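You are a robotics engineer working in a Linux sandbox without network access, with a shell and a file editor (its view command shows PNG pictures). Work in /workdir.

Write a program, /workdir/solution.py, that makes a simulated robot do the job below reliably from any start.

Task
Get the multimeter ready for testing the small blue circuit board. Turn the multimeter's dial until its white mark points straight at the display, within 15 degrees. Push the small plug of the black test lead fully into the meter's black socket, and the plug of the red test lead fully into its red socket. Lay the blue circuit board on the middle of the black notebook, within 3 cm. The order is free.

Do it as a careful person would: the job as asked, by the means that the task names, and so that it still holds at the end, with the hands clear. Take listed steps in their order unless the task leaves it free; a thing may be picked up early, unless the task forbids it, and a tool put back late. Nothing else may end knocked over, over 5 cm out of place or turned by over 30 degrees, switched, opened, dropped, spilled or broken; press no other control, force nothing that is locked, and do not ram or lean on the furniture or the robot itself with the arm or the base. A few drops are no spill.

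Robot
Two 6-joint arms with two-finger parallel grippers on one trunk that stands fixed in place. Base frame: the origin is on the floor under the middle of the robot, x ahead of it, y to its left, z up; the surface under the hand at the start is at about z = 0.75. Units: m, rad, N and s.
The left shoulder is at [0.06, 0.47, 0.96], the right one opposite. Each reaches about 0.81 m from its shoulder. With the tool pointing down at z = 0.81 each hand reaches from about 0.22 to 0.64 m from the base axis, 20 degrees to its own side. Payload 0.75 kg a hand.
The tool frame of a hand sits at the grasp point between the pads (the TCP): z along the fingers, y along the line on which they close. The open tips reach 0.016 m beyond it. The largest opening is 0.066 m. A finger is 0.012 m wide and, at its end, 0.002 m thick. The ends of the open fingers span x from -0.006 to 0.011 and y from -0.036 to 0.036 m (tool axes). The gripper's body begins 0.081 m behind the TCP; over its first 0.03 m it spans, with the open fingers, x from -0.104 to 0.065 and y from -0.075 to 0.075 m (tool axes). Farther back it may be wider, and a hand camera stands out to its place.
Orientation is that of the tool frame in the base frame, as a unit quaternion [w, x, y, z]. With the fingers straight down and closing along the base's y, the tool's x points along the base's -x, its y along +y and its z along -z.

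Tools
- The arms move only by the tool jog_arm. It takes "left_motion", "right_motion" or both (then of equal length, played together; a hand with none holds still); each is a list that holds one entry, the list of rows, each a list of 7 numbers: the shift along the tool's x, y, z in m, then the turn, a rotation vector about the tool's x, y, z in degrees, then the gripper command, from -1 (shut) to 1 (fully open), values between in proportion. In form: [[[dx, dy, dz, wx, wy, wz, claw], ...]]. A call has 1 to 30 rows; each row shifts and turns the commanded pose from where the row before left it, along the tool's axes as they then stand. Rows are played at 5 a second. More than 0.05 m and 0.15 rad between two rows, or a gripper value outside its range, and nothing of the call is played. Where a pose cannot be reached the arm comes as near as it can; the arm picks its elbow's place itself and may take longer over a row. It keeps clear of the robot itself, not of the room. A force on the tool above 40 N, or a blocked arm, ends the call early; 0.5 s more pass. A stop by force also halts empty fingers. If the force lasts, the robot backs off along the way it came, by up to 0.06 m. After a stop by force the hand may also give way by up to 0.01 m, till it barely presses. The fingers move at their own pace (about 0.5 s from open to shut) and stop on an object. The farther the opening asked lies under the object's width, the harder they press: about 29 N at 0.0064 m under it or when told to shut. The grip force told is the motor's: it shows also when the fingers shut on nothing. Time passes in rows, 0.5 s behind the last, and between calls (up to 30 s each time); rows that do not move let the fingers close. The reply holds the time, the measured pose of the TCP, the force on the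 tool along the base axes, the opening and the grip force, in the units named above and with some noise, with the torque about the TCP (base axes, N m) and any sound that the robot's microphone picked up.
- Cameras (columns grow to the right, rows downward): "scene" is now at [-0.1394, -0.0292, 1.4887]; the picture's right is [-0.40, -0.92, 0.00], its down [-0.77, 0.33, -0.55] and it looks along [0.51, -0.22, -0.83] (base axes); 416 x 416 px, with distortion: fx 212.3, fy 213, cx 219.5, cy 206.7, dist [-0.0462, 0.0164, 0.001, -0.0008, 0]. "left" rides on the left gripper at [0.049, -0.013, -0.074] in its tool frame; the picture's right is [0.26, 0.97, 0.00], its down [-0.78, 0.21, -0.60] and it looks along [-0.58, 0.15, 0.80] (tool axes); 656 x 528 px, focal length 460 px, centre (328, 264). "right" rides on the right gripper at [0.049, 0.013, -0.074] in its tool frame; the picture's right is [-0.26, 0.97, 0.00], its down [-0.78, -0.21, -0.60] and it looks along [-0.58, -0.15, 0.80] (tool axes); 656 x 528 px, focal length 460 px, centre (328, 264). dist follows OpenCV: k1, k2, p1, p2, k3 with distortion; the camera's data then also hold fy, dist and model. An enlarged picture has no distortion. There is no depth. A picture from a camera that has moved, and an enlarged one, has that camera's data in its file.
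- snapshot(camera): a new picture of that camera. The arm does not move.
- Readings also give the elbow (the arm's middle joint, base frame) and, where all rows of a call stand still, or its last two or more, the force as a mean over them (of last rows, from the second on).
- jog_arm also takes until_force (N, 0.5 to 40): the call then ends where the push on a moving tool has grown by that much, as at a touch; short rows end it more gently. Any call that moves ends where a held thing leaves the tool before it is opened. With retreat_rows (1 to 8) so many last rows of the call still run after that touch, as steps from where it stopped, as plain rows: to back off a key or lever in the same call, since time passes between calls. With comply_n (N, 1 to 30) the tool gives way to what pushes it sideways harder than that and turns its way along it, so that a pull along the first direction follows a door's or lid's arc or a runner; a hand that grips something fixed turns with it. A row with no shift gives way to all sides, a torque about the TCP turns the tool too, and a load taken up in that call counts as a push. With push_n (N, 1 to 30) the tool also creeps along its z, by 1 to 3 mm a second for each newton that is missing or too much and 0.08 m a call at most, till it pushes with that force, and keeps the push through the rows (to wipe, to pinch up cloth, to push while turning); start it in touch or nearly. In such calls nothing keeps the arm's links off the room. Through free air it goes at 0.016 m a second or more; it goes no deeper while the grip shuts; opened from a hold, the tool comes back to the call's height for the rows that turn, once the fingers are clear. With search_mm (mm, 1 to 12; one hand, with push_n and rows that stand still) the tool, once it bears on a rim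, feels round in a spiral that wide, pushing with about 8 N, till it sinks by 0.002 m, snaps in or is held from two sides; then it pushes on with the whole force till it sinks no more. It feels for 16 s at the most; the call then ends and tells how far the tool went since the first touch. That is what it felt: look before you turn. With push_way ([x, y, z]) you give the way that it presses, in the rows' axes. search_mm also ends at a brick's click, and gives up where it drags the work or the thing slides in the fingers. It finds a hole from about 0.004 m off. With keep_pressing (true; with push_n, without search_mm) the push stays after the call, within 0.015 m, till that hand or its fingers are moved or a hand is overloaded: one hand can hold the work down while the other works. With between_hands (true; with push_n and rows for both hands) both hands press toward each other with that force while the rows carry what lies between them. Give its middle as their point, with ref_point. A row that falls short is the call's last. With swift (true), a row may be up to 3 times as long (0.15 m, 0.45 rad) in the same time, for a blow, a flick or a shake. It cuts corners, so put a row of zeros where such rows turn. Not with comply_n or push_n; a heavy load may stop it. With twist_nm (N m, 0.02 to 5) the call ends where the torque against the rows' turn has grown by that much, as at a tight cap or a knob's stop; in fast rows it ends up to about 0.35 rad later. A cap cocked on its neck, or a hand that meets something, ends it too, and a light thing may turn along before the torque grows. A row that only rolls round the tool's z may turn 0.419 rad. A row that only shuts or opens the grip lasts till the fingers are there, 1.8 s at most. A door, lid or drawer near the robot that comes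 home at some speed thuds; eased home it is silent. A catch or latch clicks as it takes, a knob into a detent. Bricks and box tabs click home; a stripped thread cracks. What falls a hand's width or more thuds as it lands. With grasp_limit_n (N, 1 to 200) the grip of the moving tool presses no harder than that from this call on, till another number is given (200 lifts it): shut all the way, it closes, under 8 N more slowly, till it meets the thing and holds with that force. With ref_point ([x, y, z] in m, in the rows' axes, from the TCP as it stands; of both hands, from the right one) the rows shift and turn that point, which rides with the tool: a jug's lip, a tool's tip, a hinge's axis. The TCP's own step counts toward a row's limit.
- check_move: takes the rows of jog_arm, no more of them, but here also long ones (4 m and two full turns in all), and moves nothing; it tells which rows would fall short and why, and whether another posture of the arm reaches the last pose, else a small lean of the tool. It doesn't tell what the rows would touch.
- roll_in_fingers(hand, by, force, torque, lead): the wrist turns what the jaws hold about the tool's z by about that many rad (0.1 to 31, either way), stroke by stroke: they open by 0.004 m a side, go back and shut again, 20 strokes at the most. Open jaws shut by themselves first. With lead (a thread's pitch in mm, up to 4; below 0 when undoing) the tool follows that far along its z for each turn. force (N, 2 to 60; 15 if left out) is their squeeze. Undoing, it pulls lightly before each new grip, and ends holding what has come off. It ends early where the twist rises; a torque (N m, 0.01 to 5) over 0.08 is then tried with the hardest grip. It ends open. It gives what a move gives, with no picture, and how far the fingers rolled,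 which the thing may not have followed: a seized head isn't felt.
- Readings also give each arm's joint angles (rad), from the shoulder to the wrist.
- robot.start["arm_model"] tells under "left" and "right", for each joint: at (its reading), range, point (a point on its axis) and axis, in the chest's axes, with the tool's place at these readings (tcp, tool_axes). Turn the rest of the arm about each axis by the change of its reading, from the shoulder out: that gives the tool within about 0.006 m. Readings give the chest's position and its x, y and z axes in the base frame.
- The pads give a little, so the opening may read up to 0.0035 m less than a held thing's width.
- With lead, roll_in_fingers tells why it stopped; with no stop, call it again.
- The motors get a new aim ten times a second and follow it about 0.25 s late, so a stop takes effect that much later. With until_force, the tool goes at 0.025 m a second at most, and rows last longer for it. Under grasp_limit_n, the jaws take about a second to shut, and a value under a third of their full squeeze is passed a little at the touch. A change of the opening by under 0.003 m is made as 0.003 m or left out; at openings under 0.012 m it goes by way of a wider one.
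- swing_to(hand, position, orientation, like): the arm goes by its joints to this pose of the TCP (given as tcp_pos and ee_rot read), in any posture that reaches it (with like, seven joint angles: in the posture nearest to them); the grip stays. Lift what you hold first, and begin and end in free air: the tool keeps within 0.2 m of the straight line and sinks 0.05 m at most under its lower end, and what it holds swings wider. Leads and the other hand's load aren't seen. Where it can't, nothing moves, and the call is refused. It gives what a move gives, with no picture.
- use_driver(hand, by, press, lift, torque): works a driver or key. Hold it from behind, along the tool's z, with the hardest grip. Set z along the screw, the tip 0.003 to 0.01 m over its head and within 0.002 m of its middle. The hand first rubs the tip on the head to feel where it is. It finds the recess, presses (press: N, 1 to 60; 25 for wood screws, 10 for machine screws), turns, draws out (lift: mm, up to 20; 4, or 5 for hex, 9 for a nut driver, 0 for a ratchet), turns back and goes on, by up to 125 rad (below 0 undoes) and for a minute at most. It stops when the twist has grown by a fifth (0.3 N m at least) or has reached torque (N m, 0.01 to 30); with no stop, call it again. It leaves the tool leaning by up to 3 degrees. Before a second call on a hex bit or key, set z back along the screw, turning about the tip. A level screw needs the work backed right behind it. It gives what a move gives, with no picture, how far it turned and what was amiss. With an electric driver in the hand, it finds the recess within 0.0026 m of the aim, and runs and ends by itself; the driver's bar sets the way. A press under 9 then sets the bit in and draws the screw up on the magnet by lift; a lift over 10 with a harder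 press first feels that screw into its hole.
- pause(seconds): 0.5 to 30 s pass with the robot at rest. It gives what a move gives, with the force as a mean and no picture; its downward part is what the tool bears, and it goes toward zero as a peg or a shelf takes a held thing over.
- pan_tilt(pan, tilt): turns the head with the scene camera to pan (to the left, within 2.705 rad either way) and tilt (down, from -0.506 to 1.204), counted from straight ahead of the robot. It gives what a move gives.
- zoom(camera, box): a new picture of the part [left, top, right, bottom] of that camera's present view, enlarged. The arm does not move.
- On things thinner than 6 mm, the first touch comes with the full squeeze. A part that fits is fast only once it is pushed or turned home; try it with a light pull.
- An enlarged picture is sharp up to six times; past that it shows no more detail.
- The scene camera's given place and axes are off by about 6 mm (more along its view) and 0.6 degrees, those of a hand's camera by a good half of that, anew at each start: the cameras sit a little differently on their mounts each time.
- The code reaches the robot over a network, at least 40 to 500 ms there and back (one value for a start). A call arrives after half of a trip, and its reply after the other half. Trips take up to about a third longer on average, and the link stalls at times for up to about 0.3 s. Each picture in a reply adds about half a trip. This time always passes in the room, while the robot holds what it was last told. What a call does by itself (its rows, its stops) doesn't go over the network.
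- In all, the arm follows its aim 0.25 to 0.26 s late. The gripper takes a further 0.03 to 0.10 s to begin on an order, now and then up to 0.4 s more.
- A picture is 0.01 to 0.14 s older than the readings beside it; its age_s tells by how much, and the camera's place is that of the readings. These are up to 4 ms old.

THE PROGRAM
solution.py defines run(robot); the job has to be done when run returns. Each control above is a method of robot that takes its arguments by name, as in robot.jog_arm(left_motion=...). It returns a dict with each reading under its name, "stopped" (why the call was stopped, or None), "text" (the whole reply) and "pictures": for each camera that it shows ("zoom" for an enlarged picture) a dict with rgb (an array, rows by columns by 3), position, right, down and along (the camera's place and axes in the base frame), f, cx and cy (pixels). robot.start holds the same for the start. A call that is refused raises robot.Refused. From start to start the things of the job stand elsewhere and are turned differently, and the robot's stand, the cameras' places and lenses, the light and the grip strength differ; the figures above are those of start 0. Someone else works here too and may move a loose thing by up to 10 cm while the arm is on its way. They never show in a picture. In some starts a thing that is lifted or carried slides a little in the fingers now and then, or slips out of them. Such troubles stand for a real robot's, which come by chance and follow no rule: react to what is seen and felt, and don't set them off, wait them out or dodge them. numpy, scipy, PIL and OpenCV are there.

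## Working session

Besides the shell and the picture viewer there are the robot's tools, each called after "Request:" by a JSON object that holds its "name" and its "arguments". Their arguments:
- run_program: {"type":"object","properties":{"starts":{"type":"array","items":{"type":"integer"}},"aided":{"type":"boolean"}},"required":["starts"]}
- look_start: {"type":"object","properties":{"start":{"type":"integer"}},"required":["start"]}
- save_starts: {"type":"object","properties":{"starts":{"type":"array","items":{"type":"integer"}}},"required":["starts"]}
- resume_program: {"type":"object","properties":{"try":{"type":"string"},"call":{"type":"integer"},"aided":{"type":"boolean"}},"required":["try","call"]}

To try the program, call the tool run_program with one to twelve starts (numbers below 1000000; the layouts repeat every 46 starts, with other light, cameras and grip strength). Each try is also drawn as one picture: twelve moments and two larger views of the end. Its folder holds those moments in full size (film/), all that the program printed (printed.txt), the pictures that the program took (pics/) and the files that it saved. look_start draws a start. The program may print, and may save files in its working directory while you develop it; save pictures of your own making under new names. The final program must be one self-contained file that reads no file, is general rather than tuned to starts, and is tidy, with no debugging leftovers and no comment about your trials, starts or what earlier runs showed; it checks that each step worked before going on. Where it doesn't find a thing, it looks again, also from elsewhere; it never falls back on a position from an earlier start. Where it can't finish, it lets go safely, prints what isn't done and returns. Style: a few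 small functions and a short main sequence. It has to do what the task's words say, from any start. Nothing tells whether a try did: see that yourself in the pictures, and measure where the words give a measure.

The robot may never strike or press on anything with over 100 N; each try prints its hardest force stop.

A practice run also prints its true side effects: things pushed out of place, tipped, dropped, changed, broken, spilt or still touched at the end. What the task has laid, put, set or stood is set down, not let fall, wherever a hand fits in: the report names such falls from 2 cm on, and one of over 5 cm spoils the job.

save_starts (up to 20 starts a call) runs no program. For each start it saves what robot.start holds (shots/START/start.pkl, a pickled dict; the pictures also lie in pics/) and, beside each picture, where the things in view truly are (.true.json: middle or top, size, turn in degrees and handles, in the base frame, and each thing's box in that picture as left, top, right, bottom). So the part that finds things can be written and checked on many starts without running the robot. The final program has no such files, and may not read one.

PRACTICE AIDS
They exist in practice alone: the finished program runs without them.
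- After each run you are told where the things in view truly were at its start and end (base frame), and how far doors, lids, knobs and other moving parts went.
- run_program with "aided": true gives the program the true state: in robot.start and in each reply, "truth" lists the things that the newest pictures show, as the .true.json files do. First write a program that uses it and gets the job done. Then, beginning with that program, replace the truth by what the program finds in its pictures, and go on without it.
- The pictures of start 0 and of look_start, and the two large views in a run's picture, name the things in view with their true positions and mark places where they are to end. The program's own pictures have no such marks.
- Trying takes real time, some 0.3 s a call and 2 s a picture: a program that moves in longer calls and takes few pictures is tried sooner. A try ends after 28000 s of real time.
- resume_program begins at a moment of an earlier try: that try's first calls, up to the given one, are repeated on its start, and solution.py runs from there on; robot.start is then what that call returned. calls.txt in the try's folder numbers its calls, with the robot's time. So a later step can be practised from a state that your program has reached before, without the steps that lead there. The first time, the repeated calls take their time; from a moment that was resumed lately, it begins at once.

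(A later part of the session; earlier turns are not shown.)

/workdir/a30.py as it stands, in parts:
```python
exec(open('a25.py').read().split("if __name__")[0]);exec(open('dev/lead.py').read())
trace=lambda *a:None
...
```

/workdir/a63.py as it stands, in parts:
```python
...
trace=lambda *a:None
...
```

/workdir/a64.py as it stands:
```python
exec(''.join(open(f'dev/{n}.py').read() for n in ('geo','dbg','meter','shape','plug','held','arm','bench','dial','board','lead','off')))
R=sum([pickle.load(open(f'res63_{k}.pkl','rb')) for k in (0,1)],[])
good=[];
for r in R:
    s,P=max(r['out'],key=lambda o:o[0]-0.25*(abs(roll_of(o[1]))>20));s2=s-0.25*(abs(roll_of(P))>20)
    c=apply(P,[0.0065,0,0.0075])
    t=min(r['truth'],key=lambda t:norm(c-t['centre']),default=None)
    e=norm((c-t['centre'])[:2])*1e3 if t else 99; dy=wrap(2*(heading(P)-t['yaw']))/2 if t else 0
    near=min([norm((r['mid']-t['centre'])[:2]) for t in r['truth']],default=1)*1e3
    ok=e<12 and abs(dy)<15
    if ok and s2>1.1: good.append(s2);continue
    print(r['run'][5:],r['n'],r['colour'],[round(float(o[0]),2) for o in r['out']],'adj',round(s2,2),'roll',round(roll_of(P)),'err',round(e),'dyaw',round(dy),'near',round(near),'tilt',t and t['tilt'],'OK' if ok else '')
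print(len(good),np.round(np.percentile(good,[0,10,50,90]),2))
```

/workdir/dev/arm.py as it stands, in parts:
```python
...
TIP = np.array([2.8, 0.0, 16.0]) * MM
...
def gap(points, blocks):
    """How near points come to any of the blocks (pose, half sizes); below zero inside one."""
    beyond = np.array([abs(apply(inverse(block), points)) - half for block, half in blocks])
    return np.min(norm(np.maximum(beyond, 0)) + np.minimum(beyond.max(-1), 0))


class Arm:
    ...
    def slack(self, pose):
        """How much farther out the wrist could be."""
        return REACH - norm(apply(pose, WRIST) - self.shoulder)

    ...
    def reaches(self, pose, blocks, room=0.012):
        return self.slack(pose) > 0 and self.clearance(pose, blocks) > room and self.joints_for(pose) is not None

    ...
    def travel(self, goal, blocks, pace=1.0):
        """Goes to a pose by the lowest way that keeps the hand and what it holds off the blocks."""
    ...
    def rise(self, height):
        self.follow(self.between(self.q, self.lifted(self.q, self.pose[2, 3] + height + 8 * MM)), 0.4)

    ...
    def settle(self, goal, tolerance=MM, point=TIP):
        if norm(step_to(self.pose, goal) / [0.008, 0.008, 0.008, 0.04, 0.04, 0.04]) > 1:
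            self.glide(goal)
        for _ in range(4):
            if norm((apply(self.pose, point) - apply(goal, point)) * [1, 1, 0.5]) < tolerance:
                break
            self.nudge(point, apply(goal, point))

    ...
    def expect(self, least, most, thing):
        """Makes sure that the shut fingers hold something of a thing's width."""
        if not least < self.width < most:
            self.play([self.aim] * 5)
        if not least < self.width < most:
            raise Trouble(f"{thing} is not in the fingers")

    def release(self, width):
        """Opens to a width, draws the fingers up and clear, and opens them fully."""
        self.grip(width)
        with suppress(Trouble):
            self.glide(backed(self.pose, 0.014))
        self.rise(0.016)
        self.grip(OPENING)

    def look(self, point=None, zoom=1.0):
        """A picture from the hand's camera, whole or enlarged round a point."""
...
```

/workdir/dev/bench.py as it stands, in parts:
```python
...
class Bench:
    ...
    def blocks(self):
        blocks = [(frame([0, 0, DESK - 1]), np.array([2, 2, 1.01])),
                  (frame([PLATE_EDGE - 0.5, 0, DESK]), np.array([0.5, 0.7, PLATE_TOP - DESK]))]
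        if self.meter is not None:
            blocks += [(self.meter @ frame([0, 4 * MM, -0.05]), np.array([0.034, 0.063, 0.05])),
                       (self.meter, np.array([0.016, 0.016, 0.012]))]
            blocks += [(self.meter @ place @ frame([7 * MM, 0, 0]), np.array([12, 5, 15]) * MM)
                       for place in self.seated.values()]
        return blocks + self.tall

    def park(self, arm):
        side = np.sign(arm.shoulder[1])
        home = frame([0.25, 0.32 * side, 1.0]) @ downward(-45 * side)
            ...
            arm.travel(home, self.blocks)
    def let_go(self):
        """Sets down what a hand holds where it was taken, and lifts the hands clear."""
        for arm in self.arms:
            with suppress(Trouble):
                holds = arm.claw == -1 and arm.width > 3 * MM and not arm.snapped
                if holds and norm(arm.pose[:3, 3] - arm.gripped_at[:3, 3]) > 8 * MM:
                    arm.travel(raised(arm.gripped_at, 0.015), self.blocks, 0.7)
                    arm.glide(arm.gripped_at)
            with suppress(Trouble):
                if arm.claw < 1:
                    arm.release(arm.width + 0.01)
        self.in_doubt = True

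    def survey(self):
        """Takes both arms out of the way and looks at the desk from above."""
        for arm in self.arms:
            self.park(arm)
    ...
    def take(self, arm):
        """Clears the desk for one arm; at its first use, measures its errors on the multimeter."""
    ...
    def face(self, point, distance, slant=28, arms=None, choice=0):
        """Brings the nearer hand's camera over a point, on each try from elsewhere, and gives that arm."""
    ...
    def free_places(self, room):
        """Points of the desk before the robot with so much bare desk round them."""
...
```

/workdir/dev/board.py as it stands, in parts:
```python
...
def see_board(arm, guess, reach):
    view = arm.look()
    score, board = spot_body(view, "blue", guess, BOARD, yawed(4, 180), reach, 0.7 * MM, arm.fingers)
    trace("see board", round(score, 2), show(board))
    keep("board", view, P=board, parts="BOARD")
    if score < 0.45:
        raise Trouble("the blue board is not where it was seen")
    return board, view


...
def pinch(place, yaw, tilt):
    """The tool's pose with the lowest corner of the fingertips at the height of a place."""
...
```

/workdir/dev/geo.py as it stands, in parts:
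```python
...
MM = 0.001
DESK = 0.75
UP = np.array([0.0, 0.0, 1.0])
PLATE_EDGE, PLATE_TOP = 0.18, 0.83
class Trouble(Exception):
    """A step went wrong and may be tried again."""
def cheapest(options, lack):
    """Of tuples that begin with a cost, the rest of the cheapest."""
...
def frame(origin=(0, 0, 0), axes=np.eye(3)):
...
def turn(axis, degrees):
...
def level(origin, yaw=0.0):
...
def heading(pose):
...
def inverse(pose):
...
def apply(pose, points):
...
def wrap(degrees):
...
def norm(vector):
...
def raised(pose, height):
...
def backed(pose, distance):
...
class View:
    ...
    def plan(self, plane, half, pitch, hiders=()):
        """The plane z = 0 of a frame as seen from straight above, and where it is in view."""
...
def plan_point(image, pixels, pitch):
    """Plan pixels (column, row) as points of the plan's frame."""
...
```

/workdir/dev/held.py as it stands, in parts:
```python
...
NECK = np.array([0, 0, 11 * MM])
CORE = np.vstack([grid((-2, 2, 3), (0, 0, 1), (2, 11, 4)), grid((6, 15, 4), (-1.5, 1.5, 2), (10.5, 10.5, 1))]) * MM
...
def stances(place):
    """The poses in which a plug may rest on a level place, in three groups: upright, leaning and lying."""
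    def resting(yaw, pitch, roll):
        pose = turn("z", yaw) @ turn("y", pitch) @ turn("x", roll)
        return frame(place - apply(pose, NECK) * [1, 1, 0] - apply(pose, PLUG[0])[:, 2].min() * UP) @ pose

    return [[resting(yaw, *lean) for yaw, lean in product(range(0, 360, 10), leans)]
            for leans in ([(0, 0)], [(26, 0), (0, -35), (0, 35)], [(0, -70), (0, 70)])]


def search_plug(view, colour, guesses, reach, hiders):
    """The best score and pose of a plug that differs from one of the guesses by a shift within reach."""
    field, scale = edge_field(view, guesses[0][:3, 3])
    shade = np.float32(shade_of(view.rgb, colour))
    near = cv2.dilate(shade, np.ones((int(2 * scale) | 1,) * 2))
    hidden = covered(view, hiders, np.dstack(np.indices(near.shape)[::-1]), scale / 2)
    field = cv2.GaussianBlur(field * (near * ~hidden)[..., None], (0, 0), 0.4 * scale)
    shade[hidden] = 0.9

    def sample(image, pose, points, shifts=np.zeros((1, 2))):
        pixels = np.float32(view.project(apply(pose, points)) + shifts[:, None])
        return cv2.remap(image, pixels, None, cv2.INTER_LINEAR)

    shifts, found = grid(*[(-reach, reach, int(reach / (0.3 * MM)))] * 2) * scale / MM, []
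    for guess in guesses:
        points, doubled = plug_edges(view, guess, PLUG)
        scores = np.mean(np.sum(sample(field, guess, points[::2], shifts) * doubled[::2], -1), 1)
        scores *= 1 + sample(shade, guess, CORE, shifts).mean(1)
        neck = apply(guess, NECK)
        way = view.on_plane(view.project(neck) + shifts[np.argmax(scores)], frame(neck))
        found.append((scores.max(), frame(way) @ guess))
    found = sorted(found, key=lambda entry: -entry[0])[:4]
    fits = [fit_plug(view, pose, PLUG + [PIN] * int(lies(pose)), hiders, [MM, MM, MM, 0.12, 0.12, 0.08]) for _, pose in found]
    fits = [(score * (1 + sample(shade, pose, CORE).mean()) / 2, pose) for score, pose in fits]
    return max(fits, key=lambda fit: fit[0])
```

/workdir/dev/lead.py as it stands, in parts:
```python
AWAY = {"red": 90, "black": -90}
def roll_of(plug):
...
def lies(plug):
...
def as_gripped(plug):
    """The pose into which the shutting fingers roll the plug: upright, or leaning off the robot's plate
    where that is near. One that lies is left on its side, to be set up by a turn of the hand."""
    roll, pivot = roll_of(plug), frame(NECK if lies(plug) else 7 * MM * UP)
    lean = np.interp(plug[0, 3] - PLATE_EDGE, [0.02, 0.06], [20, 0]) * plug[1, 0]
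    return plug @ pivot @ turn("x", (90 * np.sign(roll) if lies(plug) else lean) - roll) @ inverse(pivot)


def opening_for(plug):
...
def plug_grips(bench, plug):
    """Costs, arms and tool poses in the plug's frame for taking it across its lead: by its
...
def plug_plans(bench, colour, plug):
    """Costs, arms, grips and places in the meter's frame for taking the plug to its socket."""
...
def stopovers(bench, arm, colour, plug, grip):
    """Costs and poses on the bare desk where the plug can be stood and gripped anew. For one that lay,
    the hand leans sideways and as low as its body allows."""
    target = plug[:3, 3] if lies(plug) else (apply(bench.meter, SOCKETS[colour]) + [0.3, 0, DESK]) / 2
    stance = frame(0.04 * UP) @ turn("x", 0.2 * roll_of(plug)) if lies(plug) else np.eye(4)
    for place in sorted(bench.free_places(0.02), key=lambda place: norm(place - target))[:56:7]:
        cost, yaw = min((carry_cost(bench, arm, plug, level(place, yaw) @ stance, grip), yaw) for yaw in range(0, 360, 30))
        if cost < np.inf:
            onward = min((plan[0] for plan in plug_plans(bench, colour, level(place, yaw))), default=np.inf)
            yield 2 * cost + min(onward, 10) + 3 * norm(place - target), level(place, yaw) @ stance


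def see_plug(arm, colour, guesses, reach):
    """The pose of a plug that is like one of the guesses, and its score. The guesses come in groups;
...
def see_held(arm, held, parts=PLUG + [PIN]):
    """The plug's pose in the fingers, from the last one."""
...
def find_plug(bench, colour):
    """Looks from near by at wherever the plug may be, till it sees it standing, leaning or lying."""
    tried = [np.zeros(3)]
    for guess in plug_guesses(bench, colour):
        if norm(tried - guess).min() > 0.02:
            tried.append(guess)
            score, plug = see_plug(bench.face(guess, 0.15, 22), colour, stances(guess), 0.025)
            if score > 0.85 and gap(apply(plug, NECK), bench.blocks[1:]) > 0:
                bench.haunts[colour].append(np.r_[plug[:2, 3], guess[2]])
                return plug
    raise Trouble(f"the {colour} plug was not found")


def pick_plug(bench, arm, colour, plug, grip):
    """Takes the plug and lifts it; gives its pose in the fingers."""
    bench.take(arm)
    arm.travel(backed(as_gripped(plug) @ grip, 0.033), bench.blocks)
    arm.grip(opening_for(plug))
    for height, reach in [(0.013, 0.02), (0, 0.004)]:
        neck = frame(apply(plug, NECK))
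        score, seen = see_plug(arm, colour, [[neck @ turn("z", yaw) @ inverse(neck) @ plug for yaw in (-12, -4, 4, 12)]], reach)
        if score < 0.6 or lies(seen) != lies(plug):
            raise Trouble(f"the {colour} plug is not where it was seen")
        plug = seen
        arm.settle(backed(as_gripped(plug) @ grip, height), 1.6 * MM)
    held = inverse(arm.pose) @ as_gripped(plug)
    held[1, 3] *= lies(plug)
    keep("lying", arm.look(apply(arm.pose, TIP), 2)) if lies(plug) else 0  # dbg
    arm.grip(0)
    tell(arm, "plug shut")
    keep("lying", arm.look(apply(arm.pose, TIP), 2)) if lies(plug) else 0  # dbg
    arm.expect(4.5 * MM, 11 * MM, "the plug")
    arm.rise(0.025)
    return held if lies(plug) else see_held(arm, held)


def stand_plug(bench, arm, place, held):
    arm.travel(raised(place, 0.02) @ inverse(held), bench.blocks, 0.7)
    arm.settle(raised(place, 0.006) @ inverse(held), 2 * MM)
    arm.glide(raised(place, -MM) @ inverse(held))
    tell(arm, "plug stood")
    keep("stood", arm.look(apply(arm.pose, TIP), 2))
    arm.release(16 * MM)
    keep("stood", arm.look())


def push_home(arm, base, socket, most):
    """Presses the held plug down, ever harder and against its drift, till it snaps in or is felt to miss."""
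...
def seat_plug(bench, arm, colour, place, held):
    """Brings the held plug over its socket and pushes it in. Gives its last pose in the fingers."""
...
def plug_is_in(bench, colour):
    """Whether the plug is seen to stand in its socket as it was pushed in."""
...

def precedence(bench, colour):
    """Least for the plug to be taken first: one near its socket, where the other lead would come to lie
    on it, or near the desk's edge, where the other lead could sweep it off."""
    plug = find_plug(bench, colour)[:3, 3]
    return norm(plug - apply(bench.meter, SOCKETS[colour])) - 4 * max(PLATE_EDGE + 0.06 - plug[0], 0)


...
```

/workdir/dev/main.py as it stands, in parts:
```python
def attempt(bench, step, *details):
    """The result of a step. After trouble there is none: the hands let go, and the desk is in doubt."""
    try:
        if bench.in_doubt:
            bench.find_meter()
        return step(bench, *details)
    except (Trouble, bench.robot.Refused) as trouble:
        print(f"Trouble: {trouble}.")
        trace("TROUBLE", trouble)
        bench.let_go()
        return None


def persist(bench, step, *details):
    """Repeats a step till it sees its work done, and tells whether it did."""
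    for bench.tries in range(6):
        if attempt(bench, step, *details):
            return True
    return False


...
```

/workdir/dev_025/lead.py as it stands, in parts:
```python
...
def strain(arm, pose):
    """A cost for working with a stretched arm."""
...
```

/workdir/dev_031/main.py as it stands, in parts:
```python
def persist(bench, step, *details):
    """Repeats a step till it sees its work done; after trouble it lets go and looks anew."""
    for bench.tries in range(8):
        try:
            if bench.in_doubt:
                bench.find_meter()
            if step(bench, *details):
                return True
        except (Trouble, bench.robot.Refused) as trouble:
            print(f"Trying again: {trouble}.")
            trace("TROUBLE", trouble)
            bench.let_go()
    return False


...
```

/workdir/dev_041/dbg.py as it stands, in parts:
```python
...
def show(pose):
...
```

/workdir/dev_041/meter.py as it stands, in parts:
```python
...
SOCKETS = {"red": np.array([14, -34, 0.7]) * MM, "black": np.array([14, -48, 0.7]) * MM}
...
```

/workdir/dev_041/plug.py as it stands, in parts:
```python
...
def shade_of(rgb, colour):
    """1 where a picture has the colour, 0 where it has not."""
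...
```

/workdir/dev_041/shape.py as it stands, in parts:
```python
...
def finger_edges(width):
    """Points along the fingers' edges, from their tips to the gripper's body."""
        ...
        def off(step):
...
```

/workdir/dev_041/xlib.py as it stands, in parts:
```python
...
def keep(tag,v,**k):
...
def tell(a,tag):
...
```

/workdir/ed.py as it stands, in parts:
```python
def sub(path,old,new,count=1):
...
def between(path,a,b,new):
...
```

View /workdir/pics/m.png

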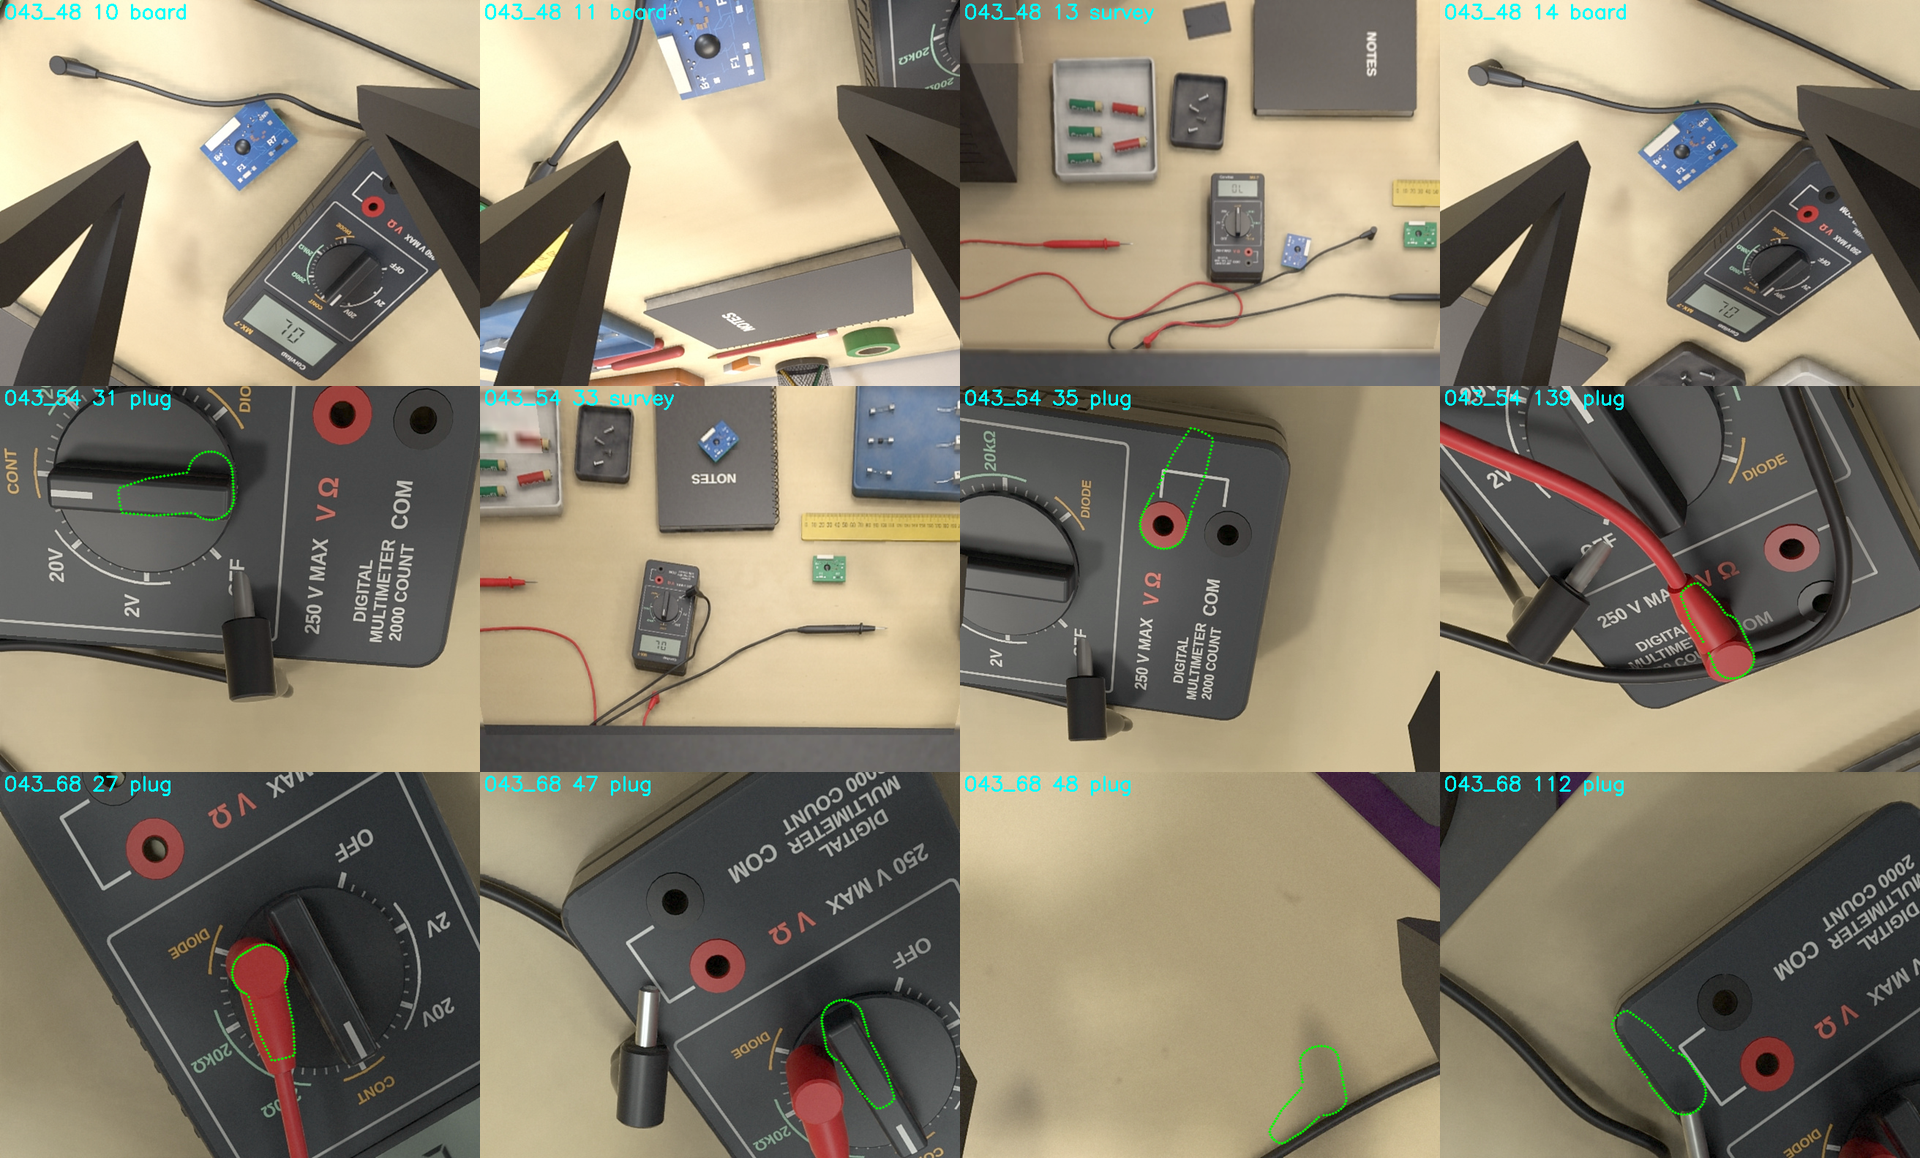

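```bash
cd /workdir; rm -rf dev_043; cp -r dev dev_043; python3 - <<'EOF'
from ed import *
sub('dev/board.py','    if score < 0.45:\n        raise Trouble("the blue board is not where','    if score < 0.33:\n        raise Trouble("the blue board is not where')
sub('dev/bench.py','(self.meter, np.array([0.016, 0.016, 0.012]))]','(self.meter, np.array([0.004, 0.016, 0.012]))]')
sub('dev/bench.py','''                    arm.release(arm.width + 0.01)
        self.in_doubt = True
''','''                    arm.release(arm.width + 0.01)
            for _ in range(8 * (arm.slack(arm.pose) < 0.03)):
                with suppress(Trouble):
                    self.park(arm)
        self.in_doubt = True
''')
sub('dev/held.py','[(0, -70), (0, 70)])]','[(0, -70), (0, 70), (0, 180)])]')
sub('dev/held.py','score * (1 + sample(shade, pose, CORE).mean()) / 2','score * (1 + 3 * sample(shade, pose, CORE).mean()) / 4')
sub('dev/lead.py','(90 * np.sign(roll) if lies(plug) else lean)','(90 * round(roll / 90) if lies(plug) else lean)')
sub('dev/lead.py','turn("x", 0.2 * roll_of(plug)) if lies(plug)','turn("x", roll_of(plug) - 72 * np.sign(roll_of(plug))) if lies(plug)')
sub('dev/lead.py','''            if score > 0.85 and gap(apply(plug, NECK), bench.blocks[1:]) > 0:''','''            if score > 0.85 and gap(apply(plug, NECK), bench.blocks[1:4]) > 0:''')
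sub('dev/lead.py','''    raise Trouble(f"the {colour} plug was not found")
''','''    return None
''')
sub('dev/lead.py','''till it sees it standing, leaning or lying."""''','''till it sees it standing, leaning or lying; else None."""''')
between('dev/lead.py','def pick_plug(','def stand_plug(','''def grip_plug(bench, arm, colour, plug, grip):
    """Shuts the fingers on the plug; gives its pose in them."""
    bench.take(arm)
    arm.travel(backed(as_gripped(plug) @ grip, 0.033), bench.blocks)
    arm.grip(opening_for(plug))
    for height, reach in [(0.013, 0.02), (0, 0.004)]:
        neck = frame(apply(plug, NECK))
        score, seen = see_plug(arm, colour, [[neck @ turn("z", yaw) @ inverse(neck) @ plug for yaw in (-12, -4, 4, 12)]], reach)
        if score < 0.6 or lies(seen) != lies(plug):
            raise Trouble(f"the {colour} plug is not where it was seen")
        plug = seen
        arm.settle(backed(as_gripped(plug) @ grip, height), 1.6 * MM)
    held = inverse(arm.pose) @ as_gripped(plug)
    held[1, 3] *= lies(plug)
    arm.grip(0)
    tell(arm, "plug shut")
    arm.expect(4.5 * MM, 11 * MM, "the plug")
    return held


''')
between('dev/lead.py','def precedence(',None,'''def lead_grips(bench, arm, colour, near):
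    """Costs and poses for pinching the lead near a point, where it lies straight and alone on the desk."""
    view = arm.look()
    keep("lead", view, near=near, tool=arm.pose, width=arm.width, colour=colour)
    image, seen = view.plan(frame(near), (0.1, 0.1), MM, arm.fingers)
    spots = apply(frame(near), plan_point(image, np.dstack(np.indices(seen.shape)[::-1]), MM))
    things = spots[seen & (shade_of(image, "red") + shade_of(image, "black") > 0.5)]
    for point in spots[seen & (shade_of(image, colour) > 0.6)][::12]:
        around = things[norm(things - point) < 11 * MM, :2]
        (across, along), ways = np.linalg.eigh(np.cov(around.T, bias=True))
        if across < (1.5 * MM) ** 2 and along > (5 * MM) ** 2:
            for flip, tilt in product((0, 180), (0, 20, -20)):
                pose = pinch(point, np.degrees(np.arctan2(*ways[::-1, 1])) + flip, tilt)
                if gap(apply(pose, finger_edges(16 * MM)), bench.blocks[1:]) > 4 * MM and arm.reaches(pose, bench.blocks):
                    yield norm(point - near) + abs(tilt) / 2000 + arm.strain(pose) / 20, pose


def tug_lead(bench, colour):
    """Draws a plug that cannot be seen or gripped out onto the bare desk by its lead."""
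    near = np.r_[[[PLATE_EDGE + 0.04, 0], *bench.haunts[colour]][-1][:2], DESK]
    bench.survey()
    arm = bench.face(near, 0.22, 22)
    pose, = cheapest(lead_grips(bench, arm, colour, near), f"the {colour} plug and its lead are out of reach")
    tip = apply(pose, TIP)
    ends = [(abs(norm(place - near) - norm(tip - near) - 0.07) - min(gap(np.linspace(near, place, 5)[2:], bench.blocks[1:]), 0.05),
             place) for place in bench.free_places(0.015) if arm.reaches(frame(place - tip) @ pose, bench.blocks)]
    place, = cheapest(ends, "there is no room for a plug")
    trace("PLAN tug", colour, arm.name, np.round(near, 3), np.round(tip, 3), np.round(place, 3))
    arm.travel(raised(pose, 0.02), bench.blocks)
    arm.grip(16 * MM)
    arm.settle(pose, 2 * MM)
    arm.grip(0)
    tell(arm, "lead shut")
    arm.expect(0.8 * MM, 6 * MM, "the lead")
    arm.travel(frame(place - tip + 6 * MM * UP) @ pose, bench.blocks, 0.5)
    keep("stood", arm.look())
    arm.release(16 * MM)
    bench.haunts[colour].append(place + (near - place) * norm(tip - near) / norm(near - place))


def precedence(bench, colour):
    """Least for the plug to be taken first: one near its socket, where the other lead would come to lie
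    on it, or near the desk's edge, where the other lead could sweep it off."""
    plug = find_plug(bench, colour)
    if plug is not None:
        return norm(plug[:3, 3] - apply(bench.meter, SOCKETS[colour])) - 4 * max(PLATE_EDGE + 0.06 - plug[0, 3], 0)


def press_again(bench, colour, plug):
    """Presses home a plug that stands in its socket."""
    arm, grip = cheapest(plug_grips(bench, plug), f"the {colour} plug is out of reach")
    trace("PLAN again", colour)
    base = grip_plug(bench, arm, colour, plug, grip)[:3, 3]
    bench.seated[colour] = level(SOCKETS[colour], heading(inverse(bench.meter) @ plug))
    push_home(arm, base, apply(arm.pose, base) - 2 * MM * UP, 42)
    arm.release(14 * MM)


def carry_plug(bench, colour, seen):
    """Takes the plug to its socket, or else stands it at a better place."""
    plug = as_gripped(seen)
    plans = [] if lies(plug) else [plan for plan in plug_plans(bench, colour, plug) if plan[0] < 3 + bench.tries]
    grips = [(*grip, None) for grip in plug_grips(bench, plug)]
    arm, grip, place = cheapest(plans or grips, f"the {colour} plug is out of reach")
    trace("PLAN", colour, round(min(p[0] for p in plans or grips), 2), arm.name, "flip", round(heading(grip) + 180) % 360, "tilt", round(-np.degrees(np.arcsin(grip[2, 0]))), "swing", "LYING" if lies(plug) else None if place is None else round(wrap(heading(place) - AWAY[colour])))
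    held = grip_plug(bench, arm, colour, seen, grip)
    try:
        arm.rise(0.025)
        held = held if lies(plug) else see_held(arm, held)
        if place is not None:
            held = seat_plug(bench, arm, colour, place, held)
        if colour not in bench.seated:
            stopover, = cheapest(stopovers(bench, arm, colour, arm.gripped_at @ held, inverse(held)), "there is no room for a plug")
            trace("STOPOVER", show(stopover))
            stand_plug(bench, arm, stopover, held)
    finally:
        bench.haunts[colour].append(np.r_[apply(arm.pose, TIP)[:2], DESK])


def plug_in(bench, colour):
    """True where the plug is seen home in its socket; else does the next thing to get it there."""
    if colour in bench.seated and plug_is_in(bench, colour):
        return True
    plug = find_plug(bench, colour)
    if plug is None:
        if colour in bench.seated or bench.tries == 0:
            raise Trouble(f"the {colour} plug was not found")
        tug_lead(bench, colour)
        return False
    bench.seated.pop(colour, None)
    if norm((plug[:3, 3] - apply(bench.meter, SOCKETS[colour])) * [1, 1, 0.2]) < 2.5 * MM:
        press_again(bench, colour, plug)
    elif any(cost < 2 for cost, _, _ in plug_grips(bench, as_gripped(plug))):
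        carry_plug(bench, colour, plug)
    else:
        tug_lead(bench, colour)
    return False
''')
sub('dev/main.py','range(6)','range(8)')
EOF
./mk.sh xlib.py main.py e20.py; export OMP_NUM_THREADS=1 OPENBLAS_NUM_THREADS=1; (timeout 560 python3 a63.py 0 042 040 039 & timeout 560 python3 a63.py 1 042 040 039 ; wait); python3 a64.py
```

```text
039_start12 11 red [1.27, 1.27, 1.42] adj 1.27 roll 0 err 12 dyaw 3 near 17 tilt 6 
039_start12 23 black [0.56, 0.55, 0.58] adj 0.56 roll -19 err 139 dyaw -69 near 149 tilt 60 
039_start3 7 red [0.5, 0.5, 0.55] adj 0.3 roll 158 err 305 dyaw 0 near 290 tilt 0 
039_start3 24 black [0.52, 0.5, 0.61] adj 0.52 roll -1 err 129 dyaw 50 near 145 tilt 69 
039_start3 25 black [0.52, 0.63, 0.85] adj 0.63 roll -5 err 79 dyaw 34 near 82 tilt 69 
040_start12 11 red [1.34, 1.35, 1.42] adj 1.35 roll 0 err 13 dyaw 4 near 20 tilt 6 
040_start7 11 red [0.46, 0.6, 1.08] adj 0.83 roll 180 err 12 dyaw 0 near 8 tilt 90 
040_start7 19 red [0.41, 0.5, 1.33] adj 1.08 roll 79 err 8 dyaw -1 near 11 tilt 90 OK
042_start17 19 red [0.58, 0.58, 0.65] adj 0.58 roll -18 err 99 dyaw 0 near 1000 tilt None 
042_start17 20 red [0.54, 0.67, 0.91] adj 0.66 roll 159 err 99 dyaw 0 near 1000 tilt None 
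039_start2 11 red [1.14, 1.26, 1.04] adj 1.01 roll -40 err 3 dyaw 2 near 6 tilt 40 OK
040_start3 7 red [0.52, 0.51, 0.59] adj 0.52 roll 18 err 304 dyaw 2 near 290 tilt 0 
042_start0 16 red [0.53, 0.46, 0.68] adj 0.53 roll -3 err 447 dyaw -41 near 424 tilt 1 
042_start0 21 red [1.26, 1.26, 1.02] adj 1.26 roll 1 err 17 dyaw -2 near 7 tilt 0 
042_start0 37 black [1.48] adj 1.48 roll 0 err 13 dyaw -2 near 7 tilt 1 
042_start22 16 red [1.83] adj 1.83 roll 1 err 17 dyaw 3 near 13 tilt 0 
042_start22 19 red [1.82] adj 1.82 roll 0 err 17 dyaw 3 near 10 tilt 0 
042_start22 20 red [1.76] adj 1.76 roll 0 err 16 dyaw 3 near 12 tilt 0 
042_start22 42 black [1.64] adj 1.64 roll -1 err 15 dyaw 2 near 4 tilt 3 
61 [1.12 1.28 1.56 1.75]
```

```bash
cd /workdir; ls; wc -l dev/*.py; cat mk.sh
```

```text
__pycache__
a1.py
a10.py
a11.py
a12.py
a13.py
a14.py
a15.py
a16.py
a17.py
a18.py
a19.py
a2.py
a20.py
a21.py
a22.py
a23.py
a24.py
a25.py
a3.py
a30.py
a31.py
a32.py
a33.py
a34.py
a35.py
a36.py
a37.py
a38.py
a39.py
a4.py
a40.py
a41.py
a42.py
a43.py
a44.py
a45.py
a46.py
a47.py
a48.py
a5.py
a50.py
a51.py
a52.py
a53.py
a6.py
a60.py
a61.py
a62.py
a63.py
a64.py
a65.py
a7.py
a8.py
a9.py
boardset.pkl
dev
dev_025
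dev_026
dev_029
dev_031
dev_036
dev_041
dev_043
ds.py
ed.py
mk.sh
mont.py
pics
plugres.pkl
plugres0.pkl
ps.py
res63_0.pkl
res63_1.pkl
runs
shots
solution.py
start0
summ.py
tr.py
vw.py
vw2.py
vw3.py
   306 dev/arm.py
    93 dev/arm0.py
   163 dev/arm1.py
   199 dev/arm2.py
    34 dev/base.py
   181 dev/bench.py
   126 dev/board.py
    16 dev/dbg.py
    44 dev/dial.py
    22 dev/e10.py
    15 dev/e11.py
    43 dev/e12.py
    16 dev/e13.py
     6 dev/e14.py
     9 dev/e15.py
    15 dev/e16.py
    17 dev/e17.py
    25 dev/e18.py
    30 dev/e19.py
    28 dev/e2.py
    16 dev/e20.py
    24 dev/e3.py
    32 dev/e4.py
    83 dev/e5.py
    31 dev/e6.py
    25 dev/e7.py
    15 dev/e8.py
    23 dev/e9.py
   130 dev/geo.py
    82 dev/held.py
    23 dev/kin.py
   342 dev/lead.py
    40 dev/main.py
   146 dev/meter.py
    20 dev/off.py
    59 dev/plug.py
    46 dev/plug0.py
    97 dev/shape.py
    34 dev/xlib.py
  2656 total
#!/bin/bash
cd /workdir/dev; cat geo.py dbg.py meter.py shape.py plug.py held.py arm.py bench.py dial.py board.py lead.py "$@" > ../solution.py; python3 -m py_compile ../solution.py
```

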